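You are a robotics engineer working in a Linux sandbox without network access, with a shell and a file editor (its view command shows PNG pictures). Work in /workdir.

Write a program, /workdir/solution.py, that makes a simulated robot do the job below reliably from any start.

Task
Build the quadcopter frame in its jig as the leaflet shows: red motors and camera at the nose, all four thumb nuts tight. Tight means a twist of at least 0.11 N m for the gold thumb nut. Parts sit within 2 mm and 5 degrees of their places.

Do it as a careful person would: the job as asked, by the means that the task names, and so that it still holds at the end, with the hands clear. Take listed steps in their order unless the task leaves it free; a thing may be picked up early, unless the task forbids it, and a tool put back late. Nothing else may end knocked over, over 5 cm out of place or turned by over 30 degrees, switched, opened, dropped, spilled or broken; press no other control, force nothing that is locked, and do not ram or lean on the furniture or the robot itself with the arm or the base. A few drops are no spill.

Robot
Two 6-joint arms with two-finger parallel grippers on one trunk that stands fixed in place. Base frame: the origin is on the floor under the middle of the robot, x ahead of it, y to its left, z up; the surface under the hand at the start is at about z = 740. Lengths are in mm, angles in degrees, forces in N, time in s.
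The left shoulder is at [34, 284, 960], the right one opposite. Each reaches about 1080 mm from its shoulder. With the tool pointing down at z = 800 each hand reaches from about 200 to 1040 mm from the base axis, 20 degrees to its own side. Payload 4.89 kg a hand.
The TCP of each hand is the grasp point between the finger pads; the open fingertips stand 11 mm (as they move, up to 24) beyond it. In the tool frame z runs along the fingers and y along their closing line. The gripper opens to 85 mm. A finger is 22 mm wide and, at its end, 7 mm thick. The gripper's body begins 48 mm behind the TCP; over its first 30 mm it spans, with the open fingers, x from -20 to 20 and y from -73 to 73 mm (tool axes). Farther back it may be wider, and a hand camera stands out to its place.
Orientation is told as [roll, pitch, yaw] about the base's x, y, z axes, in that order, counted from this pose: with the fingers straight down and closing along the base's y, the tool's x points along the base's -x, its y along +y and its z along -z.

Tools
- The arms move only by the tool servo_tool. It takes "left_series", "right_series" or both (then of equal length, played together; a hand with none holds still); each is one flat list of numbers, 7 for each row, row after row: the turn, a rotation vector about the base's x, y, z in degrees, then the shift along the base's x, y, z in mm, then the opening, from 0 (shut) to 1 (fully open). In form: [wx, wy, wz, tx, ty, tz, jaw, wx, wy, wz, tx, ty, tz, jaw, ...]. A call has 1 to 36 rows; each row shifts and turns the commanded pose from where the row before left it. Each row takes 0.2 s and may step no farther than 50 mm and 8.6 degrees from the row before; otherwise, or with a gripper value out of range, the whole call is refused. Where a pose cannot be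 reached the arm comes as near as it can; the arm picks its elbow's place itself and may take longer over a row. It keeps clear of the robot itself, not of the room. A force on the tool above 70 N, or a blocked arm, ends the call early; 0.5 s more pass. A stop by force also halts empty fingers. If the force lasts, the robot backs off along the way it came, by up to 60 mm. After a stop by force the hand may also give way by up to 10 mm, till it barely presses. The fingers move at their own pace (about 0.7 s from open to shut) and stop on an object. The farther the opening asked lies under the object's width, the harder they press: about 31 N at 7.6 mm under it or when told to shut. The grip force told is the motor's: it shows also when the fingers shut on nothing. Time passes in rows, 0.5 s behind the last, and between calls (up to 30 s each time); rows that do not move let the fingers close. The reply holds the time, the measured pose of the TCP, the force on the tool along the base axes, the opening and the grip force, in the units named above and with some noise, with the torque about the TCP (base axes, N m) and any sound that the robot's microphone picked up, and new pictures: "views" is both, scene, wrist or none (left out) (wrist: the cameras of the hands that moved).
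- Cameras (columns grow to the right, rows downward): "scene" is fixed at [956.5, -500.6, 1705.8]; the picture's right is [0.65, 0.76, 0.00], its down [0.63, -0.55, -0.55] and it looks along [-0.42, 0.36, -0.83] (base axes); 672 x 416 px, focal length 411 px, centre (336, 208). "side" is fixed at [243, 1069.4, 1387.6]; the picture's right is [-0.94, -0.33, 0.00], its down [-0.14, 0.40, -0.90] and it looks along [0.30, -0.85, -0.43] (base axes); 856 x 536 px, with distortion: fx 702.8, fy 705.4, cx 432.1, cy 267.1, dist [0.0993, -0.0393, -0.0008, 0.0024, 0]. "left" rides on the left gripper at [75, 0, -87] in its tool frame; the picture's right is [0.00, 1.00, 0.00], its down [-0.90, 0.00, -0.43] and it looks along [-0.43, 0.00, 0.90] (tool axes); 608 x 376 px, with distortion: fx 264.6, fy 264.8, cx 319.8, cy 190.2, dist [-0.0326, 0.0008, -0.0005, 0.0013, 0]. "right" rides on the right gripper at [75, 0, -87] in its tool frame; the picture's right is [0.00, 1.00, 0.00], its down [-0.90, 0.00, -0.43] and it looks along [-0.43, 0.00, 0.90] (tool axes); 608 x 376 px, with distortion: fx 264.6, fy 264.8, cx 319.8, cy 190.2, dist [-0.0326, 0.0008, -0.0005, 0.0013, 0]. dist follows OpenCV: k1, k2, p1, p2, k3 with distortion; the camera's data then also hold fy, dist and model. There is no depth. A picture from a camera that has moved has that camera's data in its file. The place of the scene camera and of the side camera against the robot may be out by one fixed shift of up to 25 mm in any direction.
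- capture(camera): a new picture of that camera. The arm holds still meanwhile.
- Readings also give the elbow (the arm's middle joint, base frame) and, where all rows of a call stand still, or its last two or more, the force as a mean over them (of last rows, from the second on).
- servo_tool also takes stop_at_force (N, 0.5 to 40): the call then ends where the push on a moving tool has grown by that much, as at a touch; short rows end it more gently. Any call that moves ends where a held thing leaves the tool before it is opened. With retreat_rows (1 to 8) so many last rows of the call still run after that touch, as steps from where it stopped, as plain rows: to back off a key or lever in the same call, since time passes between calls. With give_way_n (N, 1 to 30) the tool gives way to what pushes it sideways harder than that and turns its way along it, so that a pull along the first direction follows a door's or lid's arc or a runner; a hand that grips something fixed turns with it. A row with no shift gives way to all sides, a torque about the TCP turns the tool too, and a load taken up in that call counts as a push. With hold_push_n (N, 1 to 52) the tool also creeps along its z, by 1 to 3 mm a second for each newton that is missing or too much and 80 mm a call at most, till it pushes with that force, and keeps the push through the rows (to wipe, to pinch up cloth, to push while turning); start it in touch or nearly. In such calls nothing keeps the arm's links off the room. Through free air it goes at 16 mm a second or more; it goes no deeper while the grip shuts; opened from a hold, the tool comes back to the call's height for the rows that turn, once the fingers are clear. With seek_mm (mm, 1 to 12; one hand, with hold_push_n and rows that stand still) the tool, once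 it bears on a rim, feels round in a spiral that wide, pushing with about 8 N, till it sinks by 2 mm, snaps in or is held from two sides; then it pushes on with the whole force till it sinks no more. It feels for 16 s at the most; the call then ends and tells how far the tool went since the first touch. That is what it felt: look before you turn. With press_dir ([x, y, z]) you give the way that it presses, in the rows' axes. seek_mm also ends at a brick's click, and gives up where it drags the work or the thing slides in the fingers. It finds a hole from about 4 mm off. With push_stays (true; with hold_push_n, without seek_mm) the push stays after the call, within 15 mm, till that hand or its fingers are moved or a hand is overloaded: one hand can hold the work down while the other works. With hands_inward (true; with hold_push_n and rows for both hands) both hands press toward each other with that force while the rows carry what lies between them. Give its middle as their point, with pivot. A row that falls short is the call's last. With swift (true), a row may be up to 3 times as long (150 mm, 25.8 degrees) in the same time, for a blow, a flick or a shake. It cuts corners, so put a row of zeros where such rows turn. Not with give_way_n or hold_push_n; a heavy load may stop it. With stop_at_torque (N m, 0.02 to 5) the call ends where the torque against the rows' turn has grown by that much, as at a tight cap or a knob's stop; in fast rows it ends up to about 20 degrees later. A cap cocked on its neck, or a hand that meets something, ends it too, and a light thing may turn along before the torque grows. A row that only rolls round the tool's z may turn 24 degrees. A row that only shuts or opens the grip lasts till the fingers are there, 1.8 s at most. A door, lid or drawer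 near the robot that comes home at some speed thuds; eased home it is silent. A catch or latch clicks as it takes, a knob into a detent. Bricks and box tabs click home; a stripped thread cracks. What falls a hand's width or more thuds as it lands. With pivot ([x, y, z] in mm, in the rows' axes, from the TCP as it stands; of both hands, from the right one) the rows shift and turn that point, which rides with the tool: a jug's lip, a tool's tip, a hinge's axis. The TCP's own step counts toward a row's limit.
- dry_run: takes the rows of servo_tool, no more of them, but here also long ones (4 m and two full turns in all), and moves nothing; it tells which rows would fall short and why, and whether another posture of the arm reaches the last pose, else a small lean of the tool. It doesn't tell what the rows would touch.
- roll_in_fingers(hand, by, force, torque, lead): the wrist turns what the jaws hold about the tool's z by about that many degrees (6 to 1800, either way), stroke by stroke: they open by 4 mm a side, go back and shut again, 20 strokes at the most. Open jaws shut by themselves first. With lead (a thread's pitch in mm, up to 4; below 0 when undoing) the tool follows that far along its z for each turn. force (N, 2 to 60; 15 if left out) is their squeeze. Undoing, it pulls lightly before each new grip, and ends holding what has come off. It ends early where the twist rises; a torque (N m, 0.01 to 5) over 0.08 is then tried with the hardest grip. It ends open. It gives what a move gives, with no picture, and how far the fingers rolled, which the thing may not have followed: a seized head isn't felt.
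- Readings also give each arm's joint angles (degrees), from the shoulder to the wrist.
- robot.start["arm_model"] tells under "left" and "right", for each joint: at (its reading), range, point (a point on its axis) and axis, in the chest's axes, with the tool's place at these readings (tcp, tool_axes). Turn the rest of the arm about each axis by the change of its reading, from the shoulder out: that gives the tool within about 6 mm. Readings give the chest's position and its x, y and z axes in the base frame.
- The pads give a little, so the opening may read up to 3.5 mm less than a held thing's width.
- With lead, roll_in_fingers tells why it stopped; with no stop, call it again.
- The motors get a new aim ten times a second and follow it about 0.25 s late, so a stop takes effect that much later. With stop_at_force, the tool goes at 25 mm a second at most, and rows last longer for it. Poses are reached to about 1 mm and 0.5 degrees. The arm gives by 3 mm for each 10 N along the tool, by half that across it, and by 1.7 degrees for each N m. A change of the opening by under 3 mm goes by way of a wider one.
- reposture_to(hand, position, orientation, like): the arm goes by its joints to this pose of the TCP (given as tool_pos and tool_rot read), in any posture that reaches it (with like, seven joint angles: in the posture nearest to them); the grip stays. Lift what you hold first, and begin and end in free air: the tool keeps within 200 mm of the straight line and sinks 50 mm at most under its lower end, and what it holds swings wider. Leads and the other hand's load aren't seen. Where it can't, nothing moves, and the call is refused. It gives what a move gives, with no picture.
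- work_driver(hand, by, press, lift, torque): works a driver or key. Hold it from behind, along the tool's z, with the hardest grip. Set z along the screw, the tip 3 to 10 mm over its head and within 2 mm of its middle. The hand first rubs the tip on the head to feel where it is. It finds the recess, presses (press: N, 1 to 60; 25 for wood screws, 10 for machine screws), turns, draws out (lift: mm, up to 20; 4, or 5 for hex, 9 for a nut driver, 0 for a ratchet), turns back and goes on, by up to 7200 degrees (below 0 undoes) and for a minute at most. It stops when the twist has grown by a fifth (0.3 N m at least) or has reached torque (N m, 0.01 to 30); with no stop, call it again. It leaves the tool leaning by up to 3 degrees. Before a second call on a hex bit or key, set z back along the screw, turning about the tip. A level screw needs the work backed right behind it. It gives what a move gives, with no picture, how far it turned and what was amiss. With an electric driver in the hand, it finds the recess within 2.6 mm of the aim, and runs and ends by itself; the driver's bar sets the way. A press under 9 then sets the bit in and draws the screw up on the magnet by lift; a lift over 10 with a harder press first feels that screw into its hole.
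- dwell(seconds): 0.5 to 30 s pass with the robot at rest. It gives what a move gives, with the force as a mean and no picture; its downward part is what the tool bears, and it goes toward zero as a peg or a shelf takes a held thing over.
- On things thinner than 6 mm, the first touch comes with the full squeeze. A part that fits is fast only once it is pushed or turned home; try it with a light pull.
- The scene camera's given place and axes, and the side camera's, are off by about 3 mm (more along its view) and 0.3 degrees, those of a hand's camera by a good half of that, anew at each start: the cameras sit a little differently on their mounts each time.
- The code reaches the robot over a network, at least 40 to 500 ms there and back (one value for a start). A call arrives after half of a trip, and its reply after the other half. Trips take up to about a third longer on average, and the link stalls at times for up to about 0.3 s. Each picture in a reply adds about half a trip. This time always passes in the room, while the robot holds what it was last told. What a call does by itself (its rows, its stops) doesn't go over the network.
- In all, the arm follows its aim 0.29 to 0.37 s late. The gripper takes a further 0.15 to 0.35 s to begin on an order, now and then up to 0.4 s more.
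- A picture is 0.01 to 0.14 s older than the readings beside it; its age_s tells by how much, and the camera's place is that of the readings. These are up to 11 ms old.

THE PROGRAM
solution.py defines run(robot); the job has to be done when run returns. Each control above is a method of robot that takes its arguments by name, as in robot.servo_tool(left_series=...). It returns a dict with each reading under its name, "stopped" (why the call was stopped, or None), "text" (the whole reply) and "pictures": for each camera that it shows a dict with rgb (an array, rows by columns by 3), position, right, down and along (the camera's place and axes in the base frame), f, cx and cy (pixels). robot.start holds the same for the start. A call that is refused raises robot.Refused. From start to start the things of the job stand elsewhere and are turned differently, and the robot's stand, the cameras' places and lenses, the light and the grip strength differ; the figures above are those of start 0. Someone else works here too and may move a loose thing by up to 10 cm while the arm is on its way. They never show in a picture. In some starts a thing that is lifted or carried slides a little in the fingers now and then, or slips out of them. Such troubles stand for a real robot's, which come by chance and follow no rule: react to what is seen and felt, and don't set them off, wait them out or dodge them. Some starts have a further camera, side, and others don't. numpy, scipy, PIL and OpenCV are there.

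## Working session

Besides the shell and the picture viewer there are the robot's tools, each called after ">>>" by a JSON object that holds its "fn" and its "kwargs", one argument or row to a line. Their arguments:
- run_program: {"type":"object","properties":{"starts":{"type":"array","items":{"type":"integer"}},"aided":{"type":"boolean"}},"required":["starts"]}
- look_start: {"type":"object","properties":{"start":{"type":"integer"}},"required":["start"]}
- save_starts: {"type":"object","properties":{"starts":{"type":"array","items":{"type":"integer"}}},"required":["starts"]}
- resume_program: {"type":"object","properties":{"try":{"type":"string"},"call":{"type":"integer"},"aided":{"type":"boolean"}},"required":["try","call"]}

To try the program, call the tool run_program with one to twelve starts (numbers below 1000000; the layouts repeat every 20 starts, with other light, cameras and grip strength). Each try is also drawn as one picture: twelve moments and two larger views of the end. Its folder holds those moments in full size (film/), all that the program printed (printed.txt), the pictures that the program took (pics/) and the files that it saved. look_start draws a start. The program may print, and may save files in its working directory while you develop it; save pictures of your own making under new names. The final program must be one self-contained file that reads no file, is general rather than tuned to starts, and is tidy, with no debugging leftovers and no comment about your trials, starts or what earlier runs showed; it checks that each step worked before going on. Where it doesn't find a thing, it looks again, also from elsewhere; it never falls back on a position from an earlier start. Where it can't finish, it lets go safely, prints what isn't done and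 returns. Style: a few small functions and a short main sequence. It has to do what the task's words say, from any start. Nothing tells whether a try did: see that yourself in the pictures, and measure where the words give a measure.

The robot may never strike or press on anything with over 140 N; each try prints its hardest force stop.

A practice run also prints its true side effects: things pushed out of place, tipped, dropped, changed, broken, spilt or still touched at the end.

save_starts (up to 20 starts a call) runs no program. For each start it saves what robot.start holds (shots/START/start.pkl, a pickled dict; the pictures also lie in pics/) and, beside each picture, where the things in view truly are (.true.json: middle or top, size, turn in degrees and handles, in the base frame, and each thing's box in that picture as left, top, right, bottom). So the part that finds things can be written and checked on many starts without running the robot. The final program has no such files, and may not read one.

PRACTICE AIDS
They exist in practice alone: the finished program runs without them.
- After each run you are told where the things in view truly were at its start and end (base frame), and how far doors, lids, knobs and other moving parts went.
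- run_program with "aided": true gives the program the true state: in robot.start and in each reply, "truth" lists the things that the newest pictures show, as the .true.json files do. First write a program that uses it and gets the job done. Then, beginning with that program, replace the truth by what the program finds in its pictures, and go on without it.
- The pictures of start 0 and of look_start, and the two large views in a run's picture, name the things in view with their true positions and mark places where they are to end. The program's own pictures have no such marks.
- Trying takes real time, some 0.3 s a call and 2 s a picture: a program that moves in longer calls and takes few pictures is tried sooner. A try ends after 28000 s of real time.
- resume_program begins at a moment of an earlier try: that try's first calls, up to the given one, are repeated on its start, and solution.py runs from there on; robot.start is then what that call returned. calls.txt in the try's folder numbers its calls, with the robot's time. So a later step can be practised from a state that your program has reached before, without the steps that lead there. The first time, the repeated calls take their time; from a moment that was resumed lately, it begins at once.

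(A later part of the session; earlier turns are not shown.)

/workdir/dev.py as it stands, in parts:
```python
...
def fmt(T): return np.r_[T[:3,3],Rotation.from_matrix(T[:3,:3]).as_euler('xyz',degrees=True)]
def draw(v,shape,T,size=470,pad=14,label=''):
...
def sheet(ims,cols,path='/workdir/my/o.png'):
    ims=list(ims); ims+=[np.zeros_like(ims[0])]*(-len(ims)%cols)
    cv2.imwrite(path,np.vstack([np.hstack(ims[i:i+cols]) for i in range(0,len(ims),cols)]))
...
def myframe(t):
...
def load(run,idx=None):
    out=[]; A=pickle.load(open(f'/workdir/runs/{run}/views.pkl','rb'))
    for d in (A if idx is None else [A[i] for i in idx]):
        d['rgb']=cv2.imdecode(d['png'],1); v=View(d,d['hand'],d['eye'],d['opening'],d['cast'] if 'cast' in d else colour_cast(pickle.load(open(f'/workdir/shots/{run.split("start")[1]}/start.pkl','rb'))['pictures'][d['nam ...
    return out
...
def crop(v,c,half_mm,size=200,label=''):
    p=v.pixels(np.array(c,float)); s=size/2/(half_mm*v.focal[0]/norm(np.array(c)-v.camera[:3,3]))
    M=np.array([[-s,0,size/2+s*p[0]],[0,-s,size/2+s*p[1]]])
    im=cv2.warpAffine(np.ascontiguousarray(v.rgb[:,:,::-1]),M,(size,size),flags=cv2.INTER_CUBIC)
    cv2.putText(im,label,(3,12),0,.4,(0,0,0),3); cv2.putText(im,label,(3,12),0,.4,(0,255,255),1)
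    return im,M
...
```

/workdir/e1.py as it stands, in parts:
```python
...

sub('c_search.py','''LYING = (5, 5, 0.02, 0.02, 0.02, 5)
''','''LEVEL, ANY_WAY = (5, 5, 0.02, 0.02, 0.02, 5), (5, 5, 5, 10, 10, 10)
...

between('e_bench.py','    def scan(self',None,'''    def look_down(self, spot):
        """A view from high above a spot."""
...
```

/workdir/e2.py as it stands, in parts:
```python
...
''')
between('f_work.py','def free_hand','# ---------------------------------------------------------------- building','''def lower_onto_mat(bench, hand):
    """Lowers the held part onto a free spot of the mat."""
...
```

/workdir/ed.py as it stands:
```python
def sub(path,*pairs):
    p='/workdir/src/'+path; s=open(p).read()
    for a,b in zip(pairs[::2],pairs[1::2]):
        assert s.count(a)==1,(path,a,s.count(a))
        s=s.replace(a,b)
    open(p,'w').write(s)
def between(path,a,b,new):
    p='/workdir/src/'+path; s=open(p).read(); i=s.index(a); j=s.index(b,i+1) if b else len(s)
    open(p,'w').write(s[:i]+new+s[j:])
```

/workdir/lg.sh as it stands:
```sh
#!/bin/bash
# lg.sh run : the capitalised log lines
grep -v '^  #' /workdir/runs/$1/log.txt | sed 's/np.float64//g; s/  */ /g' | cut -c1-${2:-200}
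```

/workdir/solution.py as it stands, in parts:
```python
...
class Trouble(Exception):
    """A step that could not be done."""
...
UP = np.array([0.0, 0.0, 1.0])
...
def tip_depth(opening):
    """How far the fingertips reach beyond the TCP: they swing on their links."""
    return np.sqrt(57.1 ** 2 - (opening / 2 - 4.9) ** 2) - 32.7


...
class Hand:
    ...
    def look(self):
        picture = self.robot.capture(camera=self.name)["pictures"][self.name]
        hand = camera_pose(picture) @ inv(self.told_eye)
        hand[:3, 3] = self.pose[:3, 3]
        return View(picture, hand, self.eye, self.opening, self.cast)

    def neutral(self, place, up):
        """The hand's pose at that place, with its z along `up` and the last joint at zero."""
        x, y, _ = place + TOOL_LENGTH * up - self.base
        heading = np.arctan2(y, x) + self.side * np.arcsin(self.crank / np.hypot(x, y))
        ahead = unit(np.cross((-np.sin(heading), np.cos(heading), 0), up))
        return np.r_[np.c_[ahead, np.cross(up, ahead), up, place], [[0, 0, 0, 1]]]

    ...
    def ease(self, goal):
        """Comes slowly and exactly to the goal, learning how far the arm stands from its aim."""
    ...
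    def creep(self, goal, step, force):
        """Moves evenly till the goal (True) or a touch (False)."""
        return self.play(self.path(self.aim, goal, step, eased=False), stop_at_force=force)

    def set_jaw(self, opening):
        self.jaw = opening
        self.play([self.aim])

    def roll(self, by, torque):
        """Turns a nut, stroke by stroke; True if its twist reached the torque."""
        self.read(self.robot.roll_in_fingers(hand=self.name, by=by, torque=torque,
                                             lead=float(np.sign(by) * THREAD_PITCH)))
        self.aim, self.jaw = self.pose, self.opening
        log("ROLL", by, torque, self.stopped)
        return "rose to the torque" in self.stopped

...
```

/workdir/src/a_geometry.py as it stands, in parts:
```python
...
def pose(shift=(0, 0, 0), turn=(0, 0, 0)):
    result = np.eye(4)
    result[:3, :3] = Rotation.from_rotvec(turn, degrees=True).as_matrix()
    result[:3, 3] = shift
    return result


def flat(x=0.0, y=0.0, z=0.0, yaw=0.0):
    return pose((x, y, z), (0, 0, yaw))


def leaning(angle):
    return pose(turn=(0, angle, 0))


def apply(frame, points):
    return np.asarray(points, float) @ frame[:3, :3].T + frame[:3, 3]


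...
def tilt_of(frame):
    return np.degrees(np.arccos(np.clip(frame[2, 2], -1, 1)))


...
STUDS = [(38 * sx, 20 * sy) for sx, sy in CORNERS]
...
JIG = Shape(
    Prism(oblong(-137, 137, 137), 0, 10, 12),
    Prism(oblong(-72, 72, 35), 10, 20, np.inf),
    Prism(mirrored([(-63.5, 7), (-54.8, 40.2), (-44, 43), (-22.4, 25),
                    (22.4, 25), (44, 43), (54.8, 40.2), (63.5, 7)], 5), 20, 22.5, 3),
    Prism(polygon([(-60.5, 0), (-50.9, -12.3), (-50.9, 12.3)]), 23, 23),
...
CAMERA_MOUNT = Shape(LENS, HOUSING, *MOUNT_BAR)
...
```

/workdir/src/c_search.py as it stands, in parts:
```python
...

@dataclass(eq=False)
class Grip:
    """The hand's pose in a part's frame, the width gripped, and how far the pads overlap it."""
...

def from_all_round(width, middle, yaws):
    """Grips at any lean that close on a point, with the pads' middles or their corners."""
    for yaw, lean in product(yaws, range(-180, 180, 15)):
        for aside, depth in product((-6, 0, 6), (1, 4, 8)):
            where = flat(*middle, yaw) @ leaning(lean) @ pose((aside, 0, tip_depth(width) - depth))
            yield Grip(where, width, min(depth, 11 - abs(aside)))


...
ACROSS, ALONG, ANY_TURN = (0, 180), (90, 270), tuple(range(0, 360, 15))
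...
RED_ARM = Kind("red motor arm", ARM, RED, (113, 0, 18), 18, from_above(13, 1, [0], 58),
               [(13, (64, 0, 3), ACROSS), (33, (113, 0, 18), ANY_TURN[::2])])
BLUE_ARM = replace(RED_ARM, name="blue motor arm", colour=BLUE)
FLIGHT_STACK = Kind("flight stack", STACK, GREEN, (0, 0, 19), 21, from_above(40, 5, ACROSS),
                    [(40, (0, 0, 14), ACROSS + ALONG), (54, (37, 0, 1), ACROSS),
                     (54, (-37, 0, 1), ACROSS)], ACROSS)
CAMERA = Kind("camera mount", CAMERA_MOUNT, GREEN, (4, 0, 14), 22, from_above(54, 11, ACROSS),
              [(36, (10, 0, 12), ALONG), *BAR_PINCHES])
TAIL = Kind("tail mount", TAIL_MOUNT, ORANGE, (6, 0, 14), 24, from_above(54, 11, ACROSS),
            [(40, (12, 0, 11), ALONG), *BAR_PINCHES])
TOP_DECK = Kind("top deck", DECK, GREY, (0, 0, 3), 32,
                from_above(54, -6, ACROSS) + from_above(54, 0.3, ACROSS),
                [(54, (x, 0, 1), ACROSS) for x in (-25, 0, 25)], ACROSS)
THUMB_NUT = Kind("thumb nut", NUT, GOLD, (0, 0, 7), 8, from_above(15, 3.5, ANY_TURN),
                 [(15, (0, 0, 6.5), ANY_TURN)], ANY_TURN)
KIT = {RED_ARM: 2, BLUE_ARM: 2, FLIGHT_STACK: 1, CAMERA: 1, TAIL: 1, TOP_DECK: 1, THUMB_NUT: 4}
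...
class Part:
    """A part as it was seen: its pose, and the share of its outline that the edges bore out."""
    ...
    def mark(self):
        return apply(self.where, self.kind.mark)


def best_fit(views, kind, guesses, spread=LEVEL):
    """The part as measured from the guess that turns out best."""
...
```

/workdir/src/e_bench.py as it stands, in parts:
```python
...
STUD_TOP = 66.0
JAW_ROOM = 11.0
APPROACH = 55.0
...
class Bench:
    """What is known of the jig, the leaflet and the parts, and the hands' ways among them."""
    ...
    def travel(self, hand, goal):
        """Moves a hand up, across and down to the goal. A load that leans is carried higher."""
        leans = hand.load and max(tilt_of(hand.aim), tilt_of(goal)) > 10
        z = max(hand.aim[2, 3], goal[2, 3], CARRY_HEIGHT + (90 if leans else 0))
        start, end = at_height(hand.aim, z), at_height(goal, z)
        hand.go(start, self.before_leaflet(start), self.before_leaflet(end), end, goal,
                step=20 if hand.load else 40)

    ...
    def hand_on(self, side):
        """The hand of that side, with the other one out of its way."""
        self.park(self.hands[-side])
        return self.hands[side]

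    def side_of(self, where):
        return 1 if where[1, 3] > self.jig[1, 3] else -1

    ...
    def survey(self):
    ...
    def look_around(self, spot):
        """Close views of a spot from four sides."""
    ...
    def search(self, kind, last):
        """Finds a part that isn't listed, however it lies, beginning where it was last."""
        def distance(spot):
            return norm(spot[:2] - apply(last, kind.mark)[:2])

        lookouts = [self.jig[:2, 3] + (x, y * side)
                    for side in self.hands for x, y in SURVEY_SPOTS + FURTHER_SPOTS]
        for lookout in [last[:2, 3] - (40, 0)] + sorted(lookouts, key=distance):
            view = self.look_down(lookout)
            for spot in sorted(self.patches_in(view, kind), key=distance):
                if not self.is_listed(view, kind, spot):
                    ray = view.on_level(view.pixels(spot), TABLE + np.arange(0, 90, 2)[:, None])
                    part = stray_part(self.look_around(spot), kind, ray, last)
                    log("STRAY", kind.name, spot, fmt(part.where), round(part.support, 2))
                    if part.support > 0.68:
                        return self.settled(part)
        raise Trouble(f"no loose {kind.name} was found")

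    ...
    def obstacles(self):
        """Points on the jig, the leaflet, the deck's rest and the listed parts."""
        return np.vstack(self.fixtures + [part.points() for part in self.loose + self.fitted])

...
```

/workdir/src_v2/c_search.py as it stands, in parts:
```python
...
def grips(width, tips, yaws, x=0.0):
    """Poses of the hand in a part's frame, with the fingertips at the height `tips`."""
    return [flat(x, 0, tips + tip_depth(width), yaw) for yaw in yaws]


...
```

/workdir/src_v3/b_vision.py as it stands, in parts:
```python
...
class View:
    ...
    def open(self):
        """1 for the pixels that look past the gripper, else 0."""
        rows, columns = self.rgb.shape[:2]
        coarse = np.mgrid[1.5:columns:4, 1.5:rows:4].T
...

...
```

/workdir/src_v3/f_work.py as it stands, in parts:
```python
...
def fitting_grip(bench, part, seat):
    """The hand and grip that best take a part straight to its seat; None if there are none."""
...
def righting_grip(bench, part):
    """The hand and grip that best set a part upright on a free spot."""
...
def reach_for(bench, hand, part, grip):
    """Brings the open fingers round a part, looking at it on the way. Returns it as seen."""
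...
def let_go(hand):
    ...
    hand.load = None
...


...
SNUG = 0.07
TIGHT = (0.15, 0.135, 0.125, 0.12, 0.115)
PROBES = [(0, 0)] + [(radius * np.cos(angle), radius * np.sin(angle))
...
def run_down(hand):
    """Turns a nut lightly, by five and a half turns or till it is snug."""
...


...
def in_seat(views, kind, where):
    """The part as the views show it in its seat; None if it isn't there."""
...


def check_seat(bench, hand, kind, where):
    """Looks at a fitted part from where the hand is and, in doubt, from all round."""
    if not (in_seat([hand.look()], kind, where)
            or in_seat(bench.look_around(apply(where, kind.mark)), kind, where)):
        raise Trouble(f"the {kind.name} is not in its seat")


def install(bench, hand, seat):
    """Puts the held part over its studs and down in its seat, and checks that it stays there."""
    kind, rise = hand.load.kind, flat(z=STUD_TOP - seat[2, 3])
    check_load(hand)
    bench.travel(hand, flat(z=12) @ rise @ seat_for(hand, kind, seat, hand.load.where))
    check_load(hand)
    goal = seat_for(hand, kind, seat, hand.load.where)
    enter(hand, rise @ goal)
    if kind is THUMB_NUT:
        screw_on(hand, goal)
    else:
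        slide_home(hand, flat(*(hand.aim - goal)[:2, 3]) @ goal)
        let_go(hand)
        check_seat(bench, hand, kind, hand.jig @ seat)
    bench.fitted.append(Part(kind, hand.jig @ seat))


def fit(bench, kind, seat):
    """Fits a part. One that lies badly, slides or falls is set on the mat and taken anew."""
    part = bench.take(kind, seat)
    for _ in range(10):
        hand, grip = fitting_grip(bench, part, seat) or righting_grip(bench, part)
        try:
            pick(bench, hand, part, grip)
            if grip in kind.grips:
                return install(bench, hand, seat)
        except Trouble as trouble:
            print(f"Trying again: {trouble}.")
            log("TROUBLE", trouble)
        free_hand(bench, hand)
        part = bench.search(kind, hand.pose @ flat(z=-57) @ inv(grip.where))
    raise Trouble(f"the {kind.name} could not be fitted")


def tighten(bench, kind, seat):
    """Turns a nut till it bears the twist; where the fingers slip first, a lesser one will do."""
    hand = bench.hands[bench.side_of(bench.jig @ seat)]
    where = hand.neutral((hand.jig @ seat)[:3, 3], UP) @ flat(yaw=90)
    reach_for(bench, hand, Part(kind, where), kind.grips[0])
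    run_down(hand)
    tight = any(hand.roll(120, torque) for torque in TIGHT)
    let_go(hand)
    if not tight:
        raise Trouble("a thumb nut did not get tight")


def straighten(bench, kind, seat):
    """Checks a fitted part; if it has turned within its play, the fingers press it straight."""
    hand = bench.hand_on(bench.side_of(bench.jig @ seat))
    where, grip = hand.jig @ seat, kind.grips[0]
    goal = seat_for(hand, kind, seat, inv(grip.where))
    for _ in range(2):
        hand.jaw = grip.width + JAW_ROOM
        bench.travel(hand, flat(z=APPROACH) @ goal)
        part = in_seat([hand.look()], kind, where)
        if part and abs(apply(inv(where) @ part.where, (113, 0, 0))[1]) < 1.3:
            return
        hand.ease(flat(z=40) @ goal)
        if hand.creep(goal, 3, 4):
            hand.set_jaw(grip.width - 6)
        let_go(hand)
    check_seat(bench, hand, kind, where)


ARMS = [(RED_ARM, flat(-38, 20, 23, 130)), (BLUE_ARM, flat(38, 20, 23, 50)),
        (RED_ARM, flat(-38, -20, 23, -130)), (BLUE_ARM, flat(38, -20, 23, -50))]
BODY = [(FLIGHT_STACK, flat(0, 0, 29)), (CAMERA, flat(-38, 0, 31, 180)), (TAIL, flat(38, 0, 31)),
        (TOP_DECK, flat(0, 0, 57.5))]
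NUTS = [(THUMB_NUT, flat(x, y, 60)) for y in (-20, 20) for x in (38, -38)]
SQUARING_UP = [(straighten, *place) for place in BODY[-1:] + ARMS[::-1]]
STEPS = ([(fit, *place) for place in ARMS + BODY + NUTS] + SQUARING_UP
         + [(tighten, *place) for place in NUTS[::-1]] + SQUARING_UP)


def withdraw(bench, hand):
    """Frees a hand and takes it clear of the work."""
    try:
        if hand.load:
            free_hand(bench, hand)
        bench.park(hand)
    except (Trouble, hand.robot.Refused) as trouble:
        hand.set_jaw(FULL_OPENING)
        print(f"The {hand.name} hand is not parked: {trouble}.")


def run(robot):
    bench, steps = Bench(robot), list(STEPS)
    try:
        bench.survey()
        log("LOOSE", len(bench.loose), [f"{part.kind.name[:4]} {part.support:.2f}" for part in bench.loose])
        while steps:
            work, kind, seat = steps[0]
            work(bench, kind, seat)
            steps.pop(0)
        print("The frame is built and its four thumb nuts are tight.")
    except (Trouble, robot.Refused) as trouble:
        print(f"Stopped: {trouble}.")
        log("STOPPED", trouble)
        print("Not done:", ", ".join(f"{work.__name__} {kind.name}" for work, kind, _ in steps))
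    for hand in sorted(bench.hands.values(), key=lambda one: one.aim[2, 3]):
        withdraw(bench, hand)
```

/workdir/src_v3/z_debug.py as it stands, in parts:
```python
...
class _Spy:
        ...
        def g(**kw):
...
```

```bash
cd /workdir; cat > t21.py <<'E'
from dev import *
r='022_start12'; idx=[86,87,88,94,100,101]
ims=[]
for i,v in zip(idx,load(r,idx)):
    t=[t for t in v.truth if 'camera' in t['name']][0]; T=myframe(t)[0]
    p=best_fit([v],CAMERA,[T]); print(i,fmt(inv(T)@p.where),p.support,fmt(v.hand))
    ims.append(draw(v,CAMERA_MOUNT,T,400,30,str(i)))
sheet(ims,3)
E
python3 t21.py; ./lg.sh 022_start12 | grep -A8 'GRIP camera' | tail -9
```

```text
86 [ 0.67  0.24 -0.   -0.    0.    0.01] 0.9358288770053476 [829.    25.7  824.9    0.02  -0.11 -65.  ]
87 [ 0.64 -0.07  0.    0.    0.   -0.03] 0.6864864864864865 [829.6   26.2  776.3    0.05  -0.14 -64.96]
88 [-2.06 -0.25  0.   -0.    0.   -0.33] 0.4918918918918919 [829.9   26.8  786.     0.03  -0.15 -64.99]
94 [ 0.66  1.4  -0.   -0.   -0.   -0.38] 0.9803921568627451 [515.6   60.2  824.7   -0.3   -0.03  -0.38]
100 [-0.11  0.1  -0.   -0.    0.   -0.24] 0.9578947368421052 [549.9  139.6  825.5   -0.2    0.06  -3.21]
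101 [ 0.04  0.1  -0.   -0.    0.    0.02] 0.8387096774193549 [550.4  139.   775.9    0.25  -0.15  -3.19]
GRIP camera mount left [550.8 139.31 740.02 0. 0. 176.98] [ 0. 0. 30.95 0. 0. 180. ] 54 lean 0 room 88.6
SEEN [ 0.22 -0.02 -0. -0. 0. -0.22] 0.96
SEEN [ 0.16 -0. -0. -0. 0. 0.26] 0.83
HELD [-0.01 0.03 -0. -0. -0. -0.07] 0.72
HELD [-0.02 -0.18 -0. 0. -0. 0.31] 0.75
ENTER [0 0] [ 0.37 -0.14 -4.1 ] [-0.2 0.3 0.2]
HOME [0 0] [ 0.27 -0.74 0.3 ] [-0.2 -0.5 3.7]
PLACED camera mount 1 [-0.29 0.85 0. -0. 0. -0.6 ] 0.76
GRIP tail mount right [ 718.66 -349.53 740.02 -0. 0. 23.42] [ 0. 0. 30.95 0. 0. 0. ] 54 lean 0 room 3.3
```

View /workdir/my/o.png

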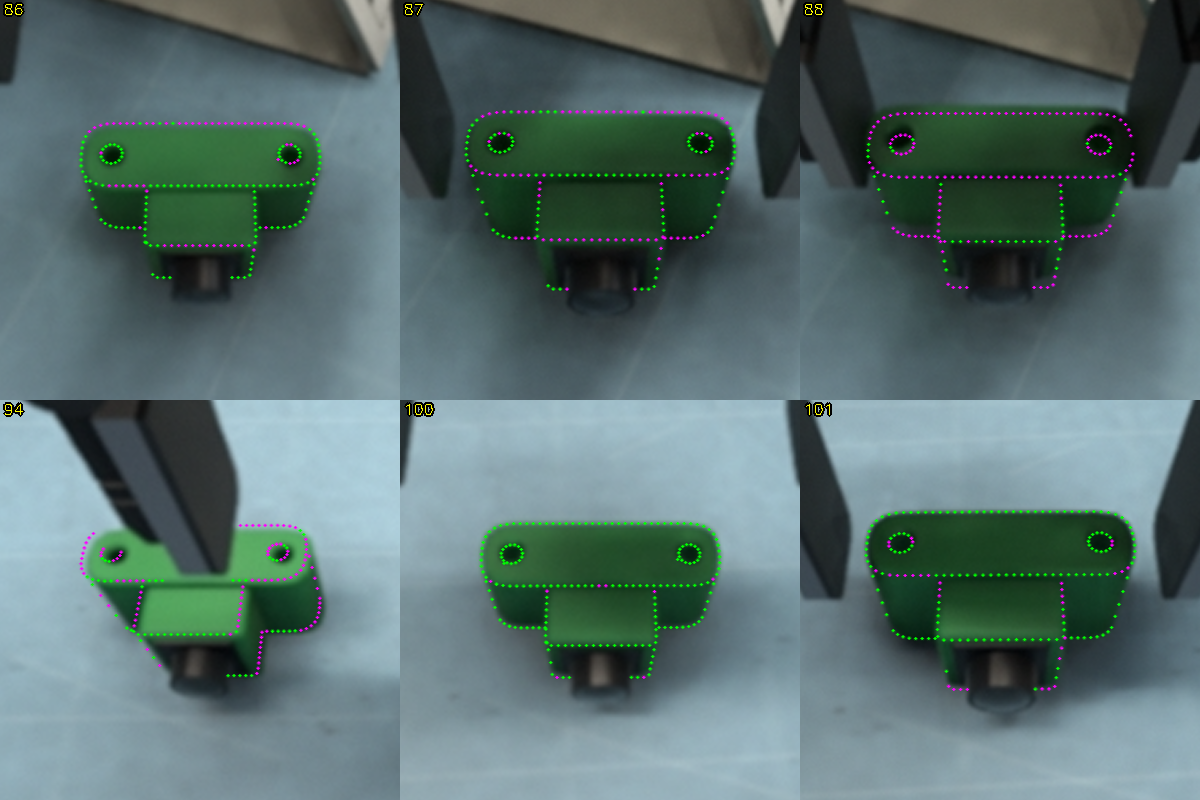

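```bash
cd /workdir; cat > t22.py <<'E'
from dev import *
import dev,sys,time
def log(*a): pass
dev.log=log
class R: start=pickle.load(open('shots/16/start.pkl','rb'))
b=Bench(R); b.jig=flat(680,0,740)
studs = [(x, y, z) for x, y in STUDS for z in range(24, int(STUD_TOP) + 1, 6)]
b.fixtures=[apply(b.jig,[*JIG.skin,*studs])]; b.fitted=[Part(k,b.jig@s) for k,s in ARMS+BODY]
for h in b.hands.values(): h.jig=b.jig
O=b.obstacles(); 
if len(sys.argv)>1: dev.JAW_ROOM=float(sys.argv[1])
rng=np.random.default_rng(1)
for x,y in [(-13,47),(0,44),(0,52),(20,50),(0,60),(30,65),(0,75),(-82,0),(-82,25),(-90,40),(82,0),(85,30),(-100,0),(60,90)]:
    o=''
    c=apply(b.jig,(x,y,0)); near=O[norm(O[:,:2]-c[:2],axis=1)<90]; near=near[near[:,2]>751]; b.obstacles=lambda:near
    for T in [flat(x,y,10)]+[flat(x,y,17.3,yaw)@leaning(90)@pose((0,0,-6)) for yaw in (0,45,90)]:
        p=Part(THUMB_NUT,b.jig@T); t=time.time()
        try: h,g=fitting_grip(b,p,NUTS[0][1]) or righting_grip(b,p); o+=f" w{g.width}/{tilt_of(p.where@g.where):.0f}"
        except Trouble: o+=f' --({time.time()-t:.0f}s)'
    print(x,y,o)
E
python3 t22.py; python3 t22.py 6; python3 - <<'E'
from dev import *
V=load('022_start16',range(148,152)); t=[t for t in V[0].truth if 'nut' in t['name'] and 755<t['centre'][2]<790][0]; print(t)
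sheet([crop(v,t['centre'],45,300)[0] for v in V],4)
E
```

```text
-13 47  w15/0 --(2s) --(2s) w15/60
0 44  w15/0 --(2s) --(2s) w15/60
0 52  w15/0 --(2s) --(2s) w15/15
20 50  w15/0 --(2s) --(2s) w15/60
0 60  w15/0 w15/15 w15/45 w15/15
30 65  w15/0 w15/15 w15/15 w15/15
0 75  w15/0 w15/15 w15/15 w15/15
-82 0  w15/0 w15/0 --(2s) --(2s)
-82 25  w15/0 w15/0 --(2s) --(2s)
-90 40  w15/0 w15/15 w15/15 w15/15
82 0  w15/15 w15/15 --(2s) --(2s)
85 30  w15/15 w15/15 --(2s) --(2s)
-100 0  w15/0 w15/15 w15/15 w15/15
60 90  w15/0 w15/21 --(1s) w15/15
-13 47  w15/0 --(2s) --(2s) w15/60
0 44  w15/0 --(2s) --(2s) w15/15
0 52  w15/0 --(2s) --(2s) w15/15
20 50  w15/0 --(2s) --(2s) w15/60
0 60  w15/0 w15/15 w15/45 w15/15
30 65  w15/0 w15/15 w15/15 w15/15
0 75  w15/0 w15/15 w15/15 w15/15
-82 0  w15/0 w15/0 --(2s) --(2s)
-82 25  w15/0 w15/0 --(2s) --(2s)
-90 40  w15/0 w15/0 w15/15 w15/15
82 0  w15/15 w15/15 --(2s) --(2s)
85 30  w15/15 w15/15 w15/15 --(2s)
-100 0  w15/0 w15/15 w15/15 w15/15
60 90  w15/0 w15/21 w15/15 w15/15
{'name': 'gold thumb nut', 'centre': [615.0, 37.0, 757.0], 'size': [15.0, 15.0, 12.0], 'yaw': -80.0, 'tilt': 90, 'foot_top_z': [747.0, 768.0]}
```

View /workdir/my/o.png

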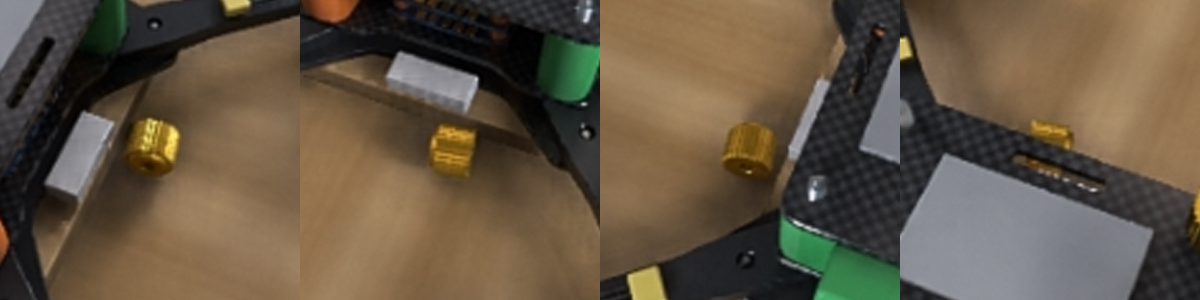

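```bash
cd /workdir; cat > e.py <<'E'
from ed import *
between('c_search.py','def from_all_round','@dataclass(eq=False)\nclass Kind','''def from_all_round(width, middle, yaws, roll=0):
    """Grips at any lean that close on a point, with the pads' middles or their corners."""
    for yaw, lean in product(yaws, range(-180, 180, 15)):
        turned = flat(*middle, yaw) @ pose(turn=(roll, 0, 0)) @ leaning(lean)
        for aside, depth in product((-6, 0, 6), (1, 4, 8)):
            where = turned @ pose((aside, 0, tip_depth(width) - depth))
            yield Grip(where, width, min(depth, 11 - abs(aside)))


''')
sub('c_search.py','[(15, (0, 0, 6.5), ANY_TURN)], ANY_TURN)','[(15, (0, 0, 6.5), ANY_TURN), (12, (0, 0, 6), ACROSS, 90)], ANY_TURN)')
sub('e_bench.py','if part.support > 0.68:','if part.support > (0.55 if kind in (CAMERA, TAIL) else 0.65):')
sub('f_work.py','TIGHT = (0.15, 0.135,','TIGHT = (0.18, 0.15, 0.135,',
'''    bench.fitted.append(Part(kind, hand.jig @ seat))
''','''    bench.fitted.append(Part(kind, hand.jig @ seat))
''',
'''                return install(bench, hand, seat)
''','''                install(bench, hand, seat)
                return True
''',
'''        check_seat(bench, hand, kind, hand.jig @ seat)
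''','''        if not is_seated(bench, hand, kind, hand.jig @ seat):
            raise Trouble(f"the {kind.name} is not in its seat")
''')
between('f_work.py','def check_seat','def install','''def is_seated(bench, hand, kind, where):
    """Looks at a fitted part from where the hand is and, in doubt, from all round."""
    return bool(in_seat([hand.look()], kind, where)
                or in_seat(bench.look_around(apply(where, kind.mark)), kind, where))


''')
between('f_work.py','def tighten','def withdraw','''def tighten(bench, kind, seat):
    """Turns a nut till it bears the twist; where the fingers slip first, a lesser one will do."""
    hand = bench.hands[bench.side_of(bench.jig @ seat)]
    where = hand.neutral((hand.jig @ seat)[:3, 3], UP) @ flat(yaw=90)
    for _ in range(3):
        reach_for(bench, hand, Part(kind, where), kind.grips[0])
        run_down(hand)
        tight = any(hand.roll(120, torque) for torque in TIGHT)
        let_go(hand)
        if tight:
            return True
    return False


def straighten(bench, kind, seat):
    """Checks a fitted arm; if it has turned within its play, the fingers press it straight."""
    hand = bench.hand_on(bench.side_of(bench.jig @ seat))
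    where, grip = hand.jig @ seat, kind.grips[0]
    goal = where @ grip.where
    for _ in range(2):
        hand.jaw = grip.width + JAW_ROOM
        bench.travel(hand, flat(z=APPROACH) @ goal)
        part = in_seat([hand.look()], kind, where)
        if part and abs(apply(inv(where), part.mark())[1]) < 1.3:
            return True
        hand.ease(flat(z=40) @ goal)
        if hand.creep(goal, 3, 4):
            hand.set_jaw(grip.width - 6)
        let_go(hand)
    return is_seated(bench, hand, kind, where)


ARMS = [(RED_ARM, flat(-38, 20, 23, 130)), (BLUE_ARM, flat(38, 20, 23, 50)),
        (RED_ARM, flat(-38, -20, 23, -130)), (BLUE_ARM, flat(38, -20, 23, -50))]
BODY = [(FLIGHT_STACK, flat(0, 0, 29)), (CAMERA, flat(-38, 0, 31, 180)), (TAIL, flat(38, 0, 31)),
        (TOP_DECK, flat(0, 0, 57.5))]
NUTS = [(THUMB_NUT, flat(*seat[:2, 3], 60)) for _, seat in ARMS]
# The first tight nut turns the frame in the jig and leaves the opposite arm loose, so both of
# these arms are set straight before the second nut clamps them all.
STAGES = [(fit, ARMS + BODY + NUTS[::-1]), (straighten, ARMS), (tighten, NUTS[3:]),
          (straighten, [ARMS[3], ARMS[0]]), (tighten, NUTS[:3]), (straighten, ARMS[::-1])]
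STEPS = [(work, kind, seat) for work, places in STAGES for kind, seat in places]


def title(work, kind, seat):
    return f"{work.__name__} the {kind.name} at ({seat[0, 3]:.0f}, {seat[1, 3]:.0f})"


''')
between('f_work.py','def run(robot)',None,'''def run(robot):
    bench, done = Bench(robot), {title(*step): False for step in STEPS}
    try:
        bench.survey()
        log("LOOSE", len(bench.loose), [f"{part.kind.name[:4]} {part.support:.2f}" for part in bench.loose])
        for work, kind, seat in STEPS:
            done[title(work, kind, seat)] = work(bench, kind, seat)
    except (Trouble, robot.Refused) as trouble:
        print(f"Stopped: {trouble}.")
        log("STOPPED", trouble)
    for hand in sorted(bench.hands.values(), key=lambda one: one.aim[2, 3]):
        withdraw(bench, hand)
    if all(done.values()):
        print("The frame is built and its four thumb nuts are tight.")
    else:
        print("Not done:", "; ".join(step for step in done if not done[step]))
''')
E
python3 e.py; python3 t22.py
cat > x_end.py <<'E'


_withdraw = withdraw
def withdraw(bench, hand):
    if len(bench.fitted) == 12 and hand.side == 1:
        views = bench.look_around(bench.jig[:3, 3] + (0, 1, 0))
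        deck = best_fit(views, TOP_DECK, [hand.jig @ BODY[-1][1]]); F = deck.where @ inv(BODY[-1][1])
        out = [np.round(fmt(inv(hand.jig) @ F)[[0, 1, 5]], 1)]
        for kind, seat in ARMS:
            part = best_fit(views, kind, [F @ seat])
            out.append(np.round(fmt(inv(F @ seat @ flat(62.5)) @ part.where @ flat(62.5))[[0, 1, 5]], 1))
        log("END", *out)
    _withdraw(bench, hand)
E
./mk.sh x_end.py; python3 -c "
import solution as s
print(*[s.title(*x) for x in s.STEPS[8:]],sep='; ')"
```

```text
-13 47  w15/0 w12/0 --(2s) w15/60
0 44  w15/0 w12/0 --(2s) w15/60
0 52  w15/0 w12/30 --(2s) w15/15
20 50  w15/0 w12/0 --(2s) w15/60
0 60  w15/0 w15/15 w15/45 w15/15
30 65  w15/0 w15/15 w15/15 w15/15
0 75  w15/0 w15/15 w15/15 w15/15
-82 0  w15/0 w15/0 --(2s) w12/0
-82 25  w15/0 w15/0 --(2s) w12/0
-90 40  w15/0 w15/15 w15/15 w15/15
82 0  w15/15 w15/15 --(2s) w12/15
85 30  w15/15 w15/15 --(2s) w12/15
-100 0  w15/0 w15/15 w15/15 w15/15
60 90  w15/0 w15/21 w12/15 w15/15
fit the thumb nut at (38, -20); fit the thumb nut at (-38, -20); fit the thumb nut at (38, 20); fit the thumb nut at (-38, 20); straighten the red motor arm at (-38, 20); straighten the blue motor arm at (38, 20); straighten the red motor arm at (-38, -20); straighten the blue motor arm at (38, -20); tighten the thumb nut at (38, -20); straighten the blue motor arm at (38, -20); straighten the red motor arm at (-38, 20); tighten the thumb nut at (-38, 20); tighten the thumb nut at (38, 20); tighten the thumb nut at (-38, -20); straighten the blue motor arm at (38, -20); straighten the red motor arm at (-38, -20); straighten the blue motor arm at (38, 20); straighten the red motor arm at (-38, 20)
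```

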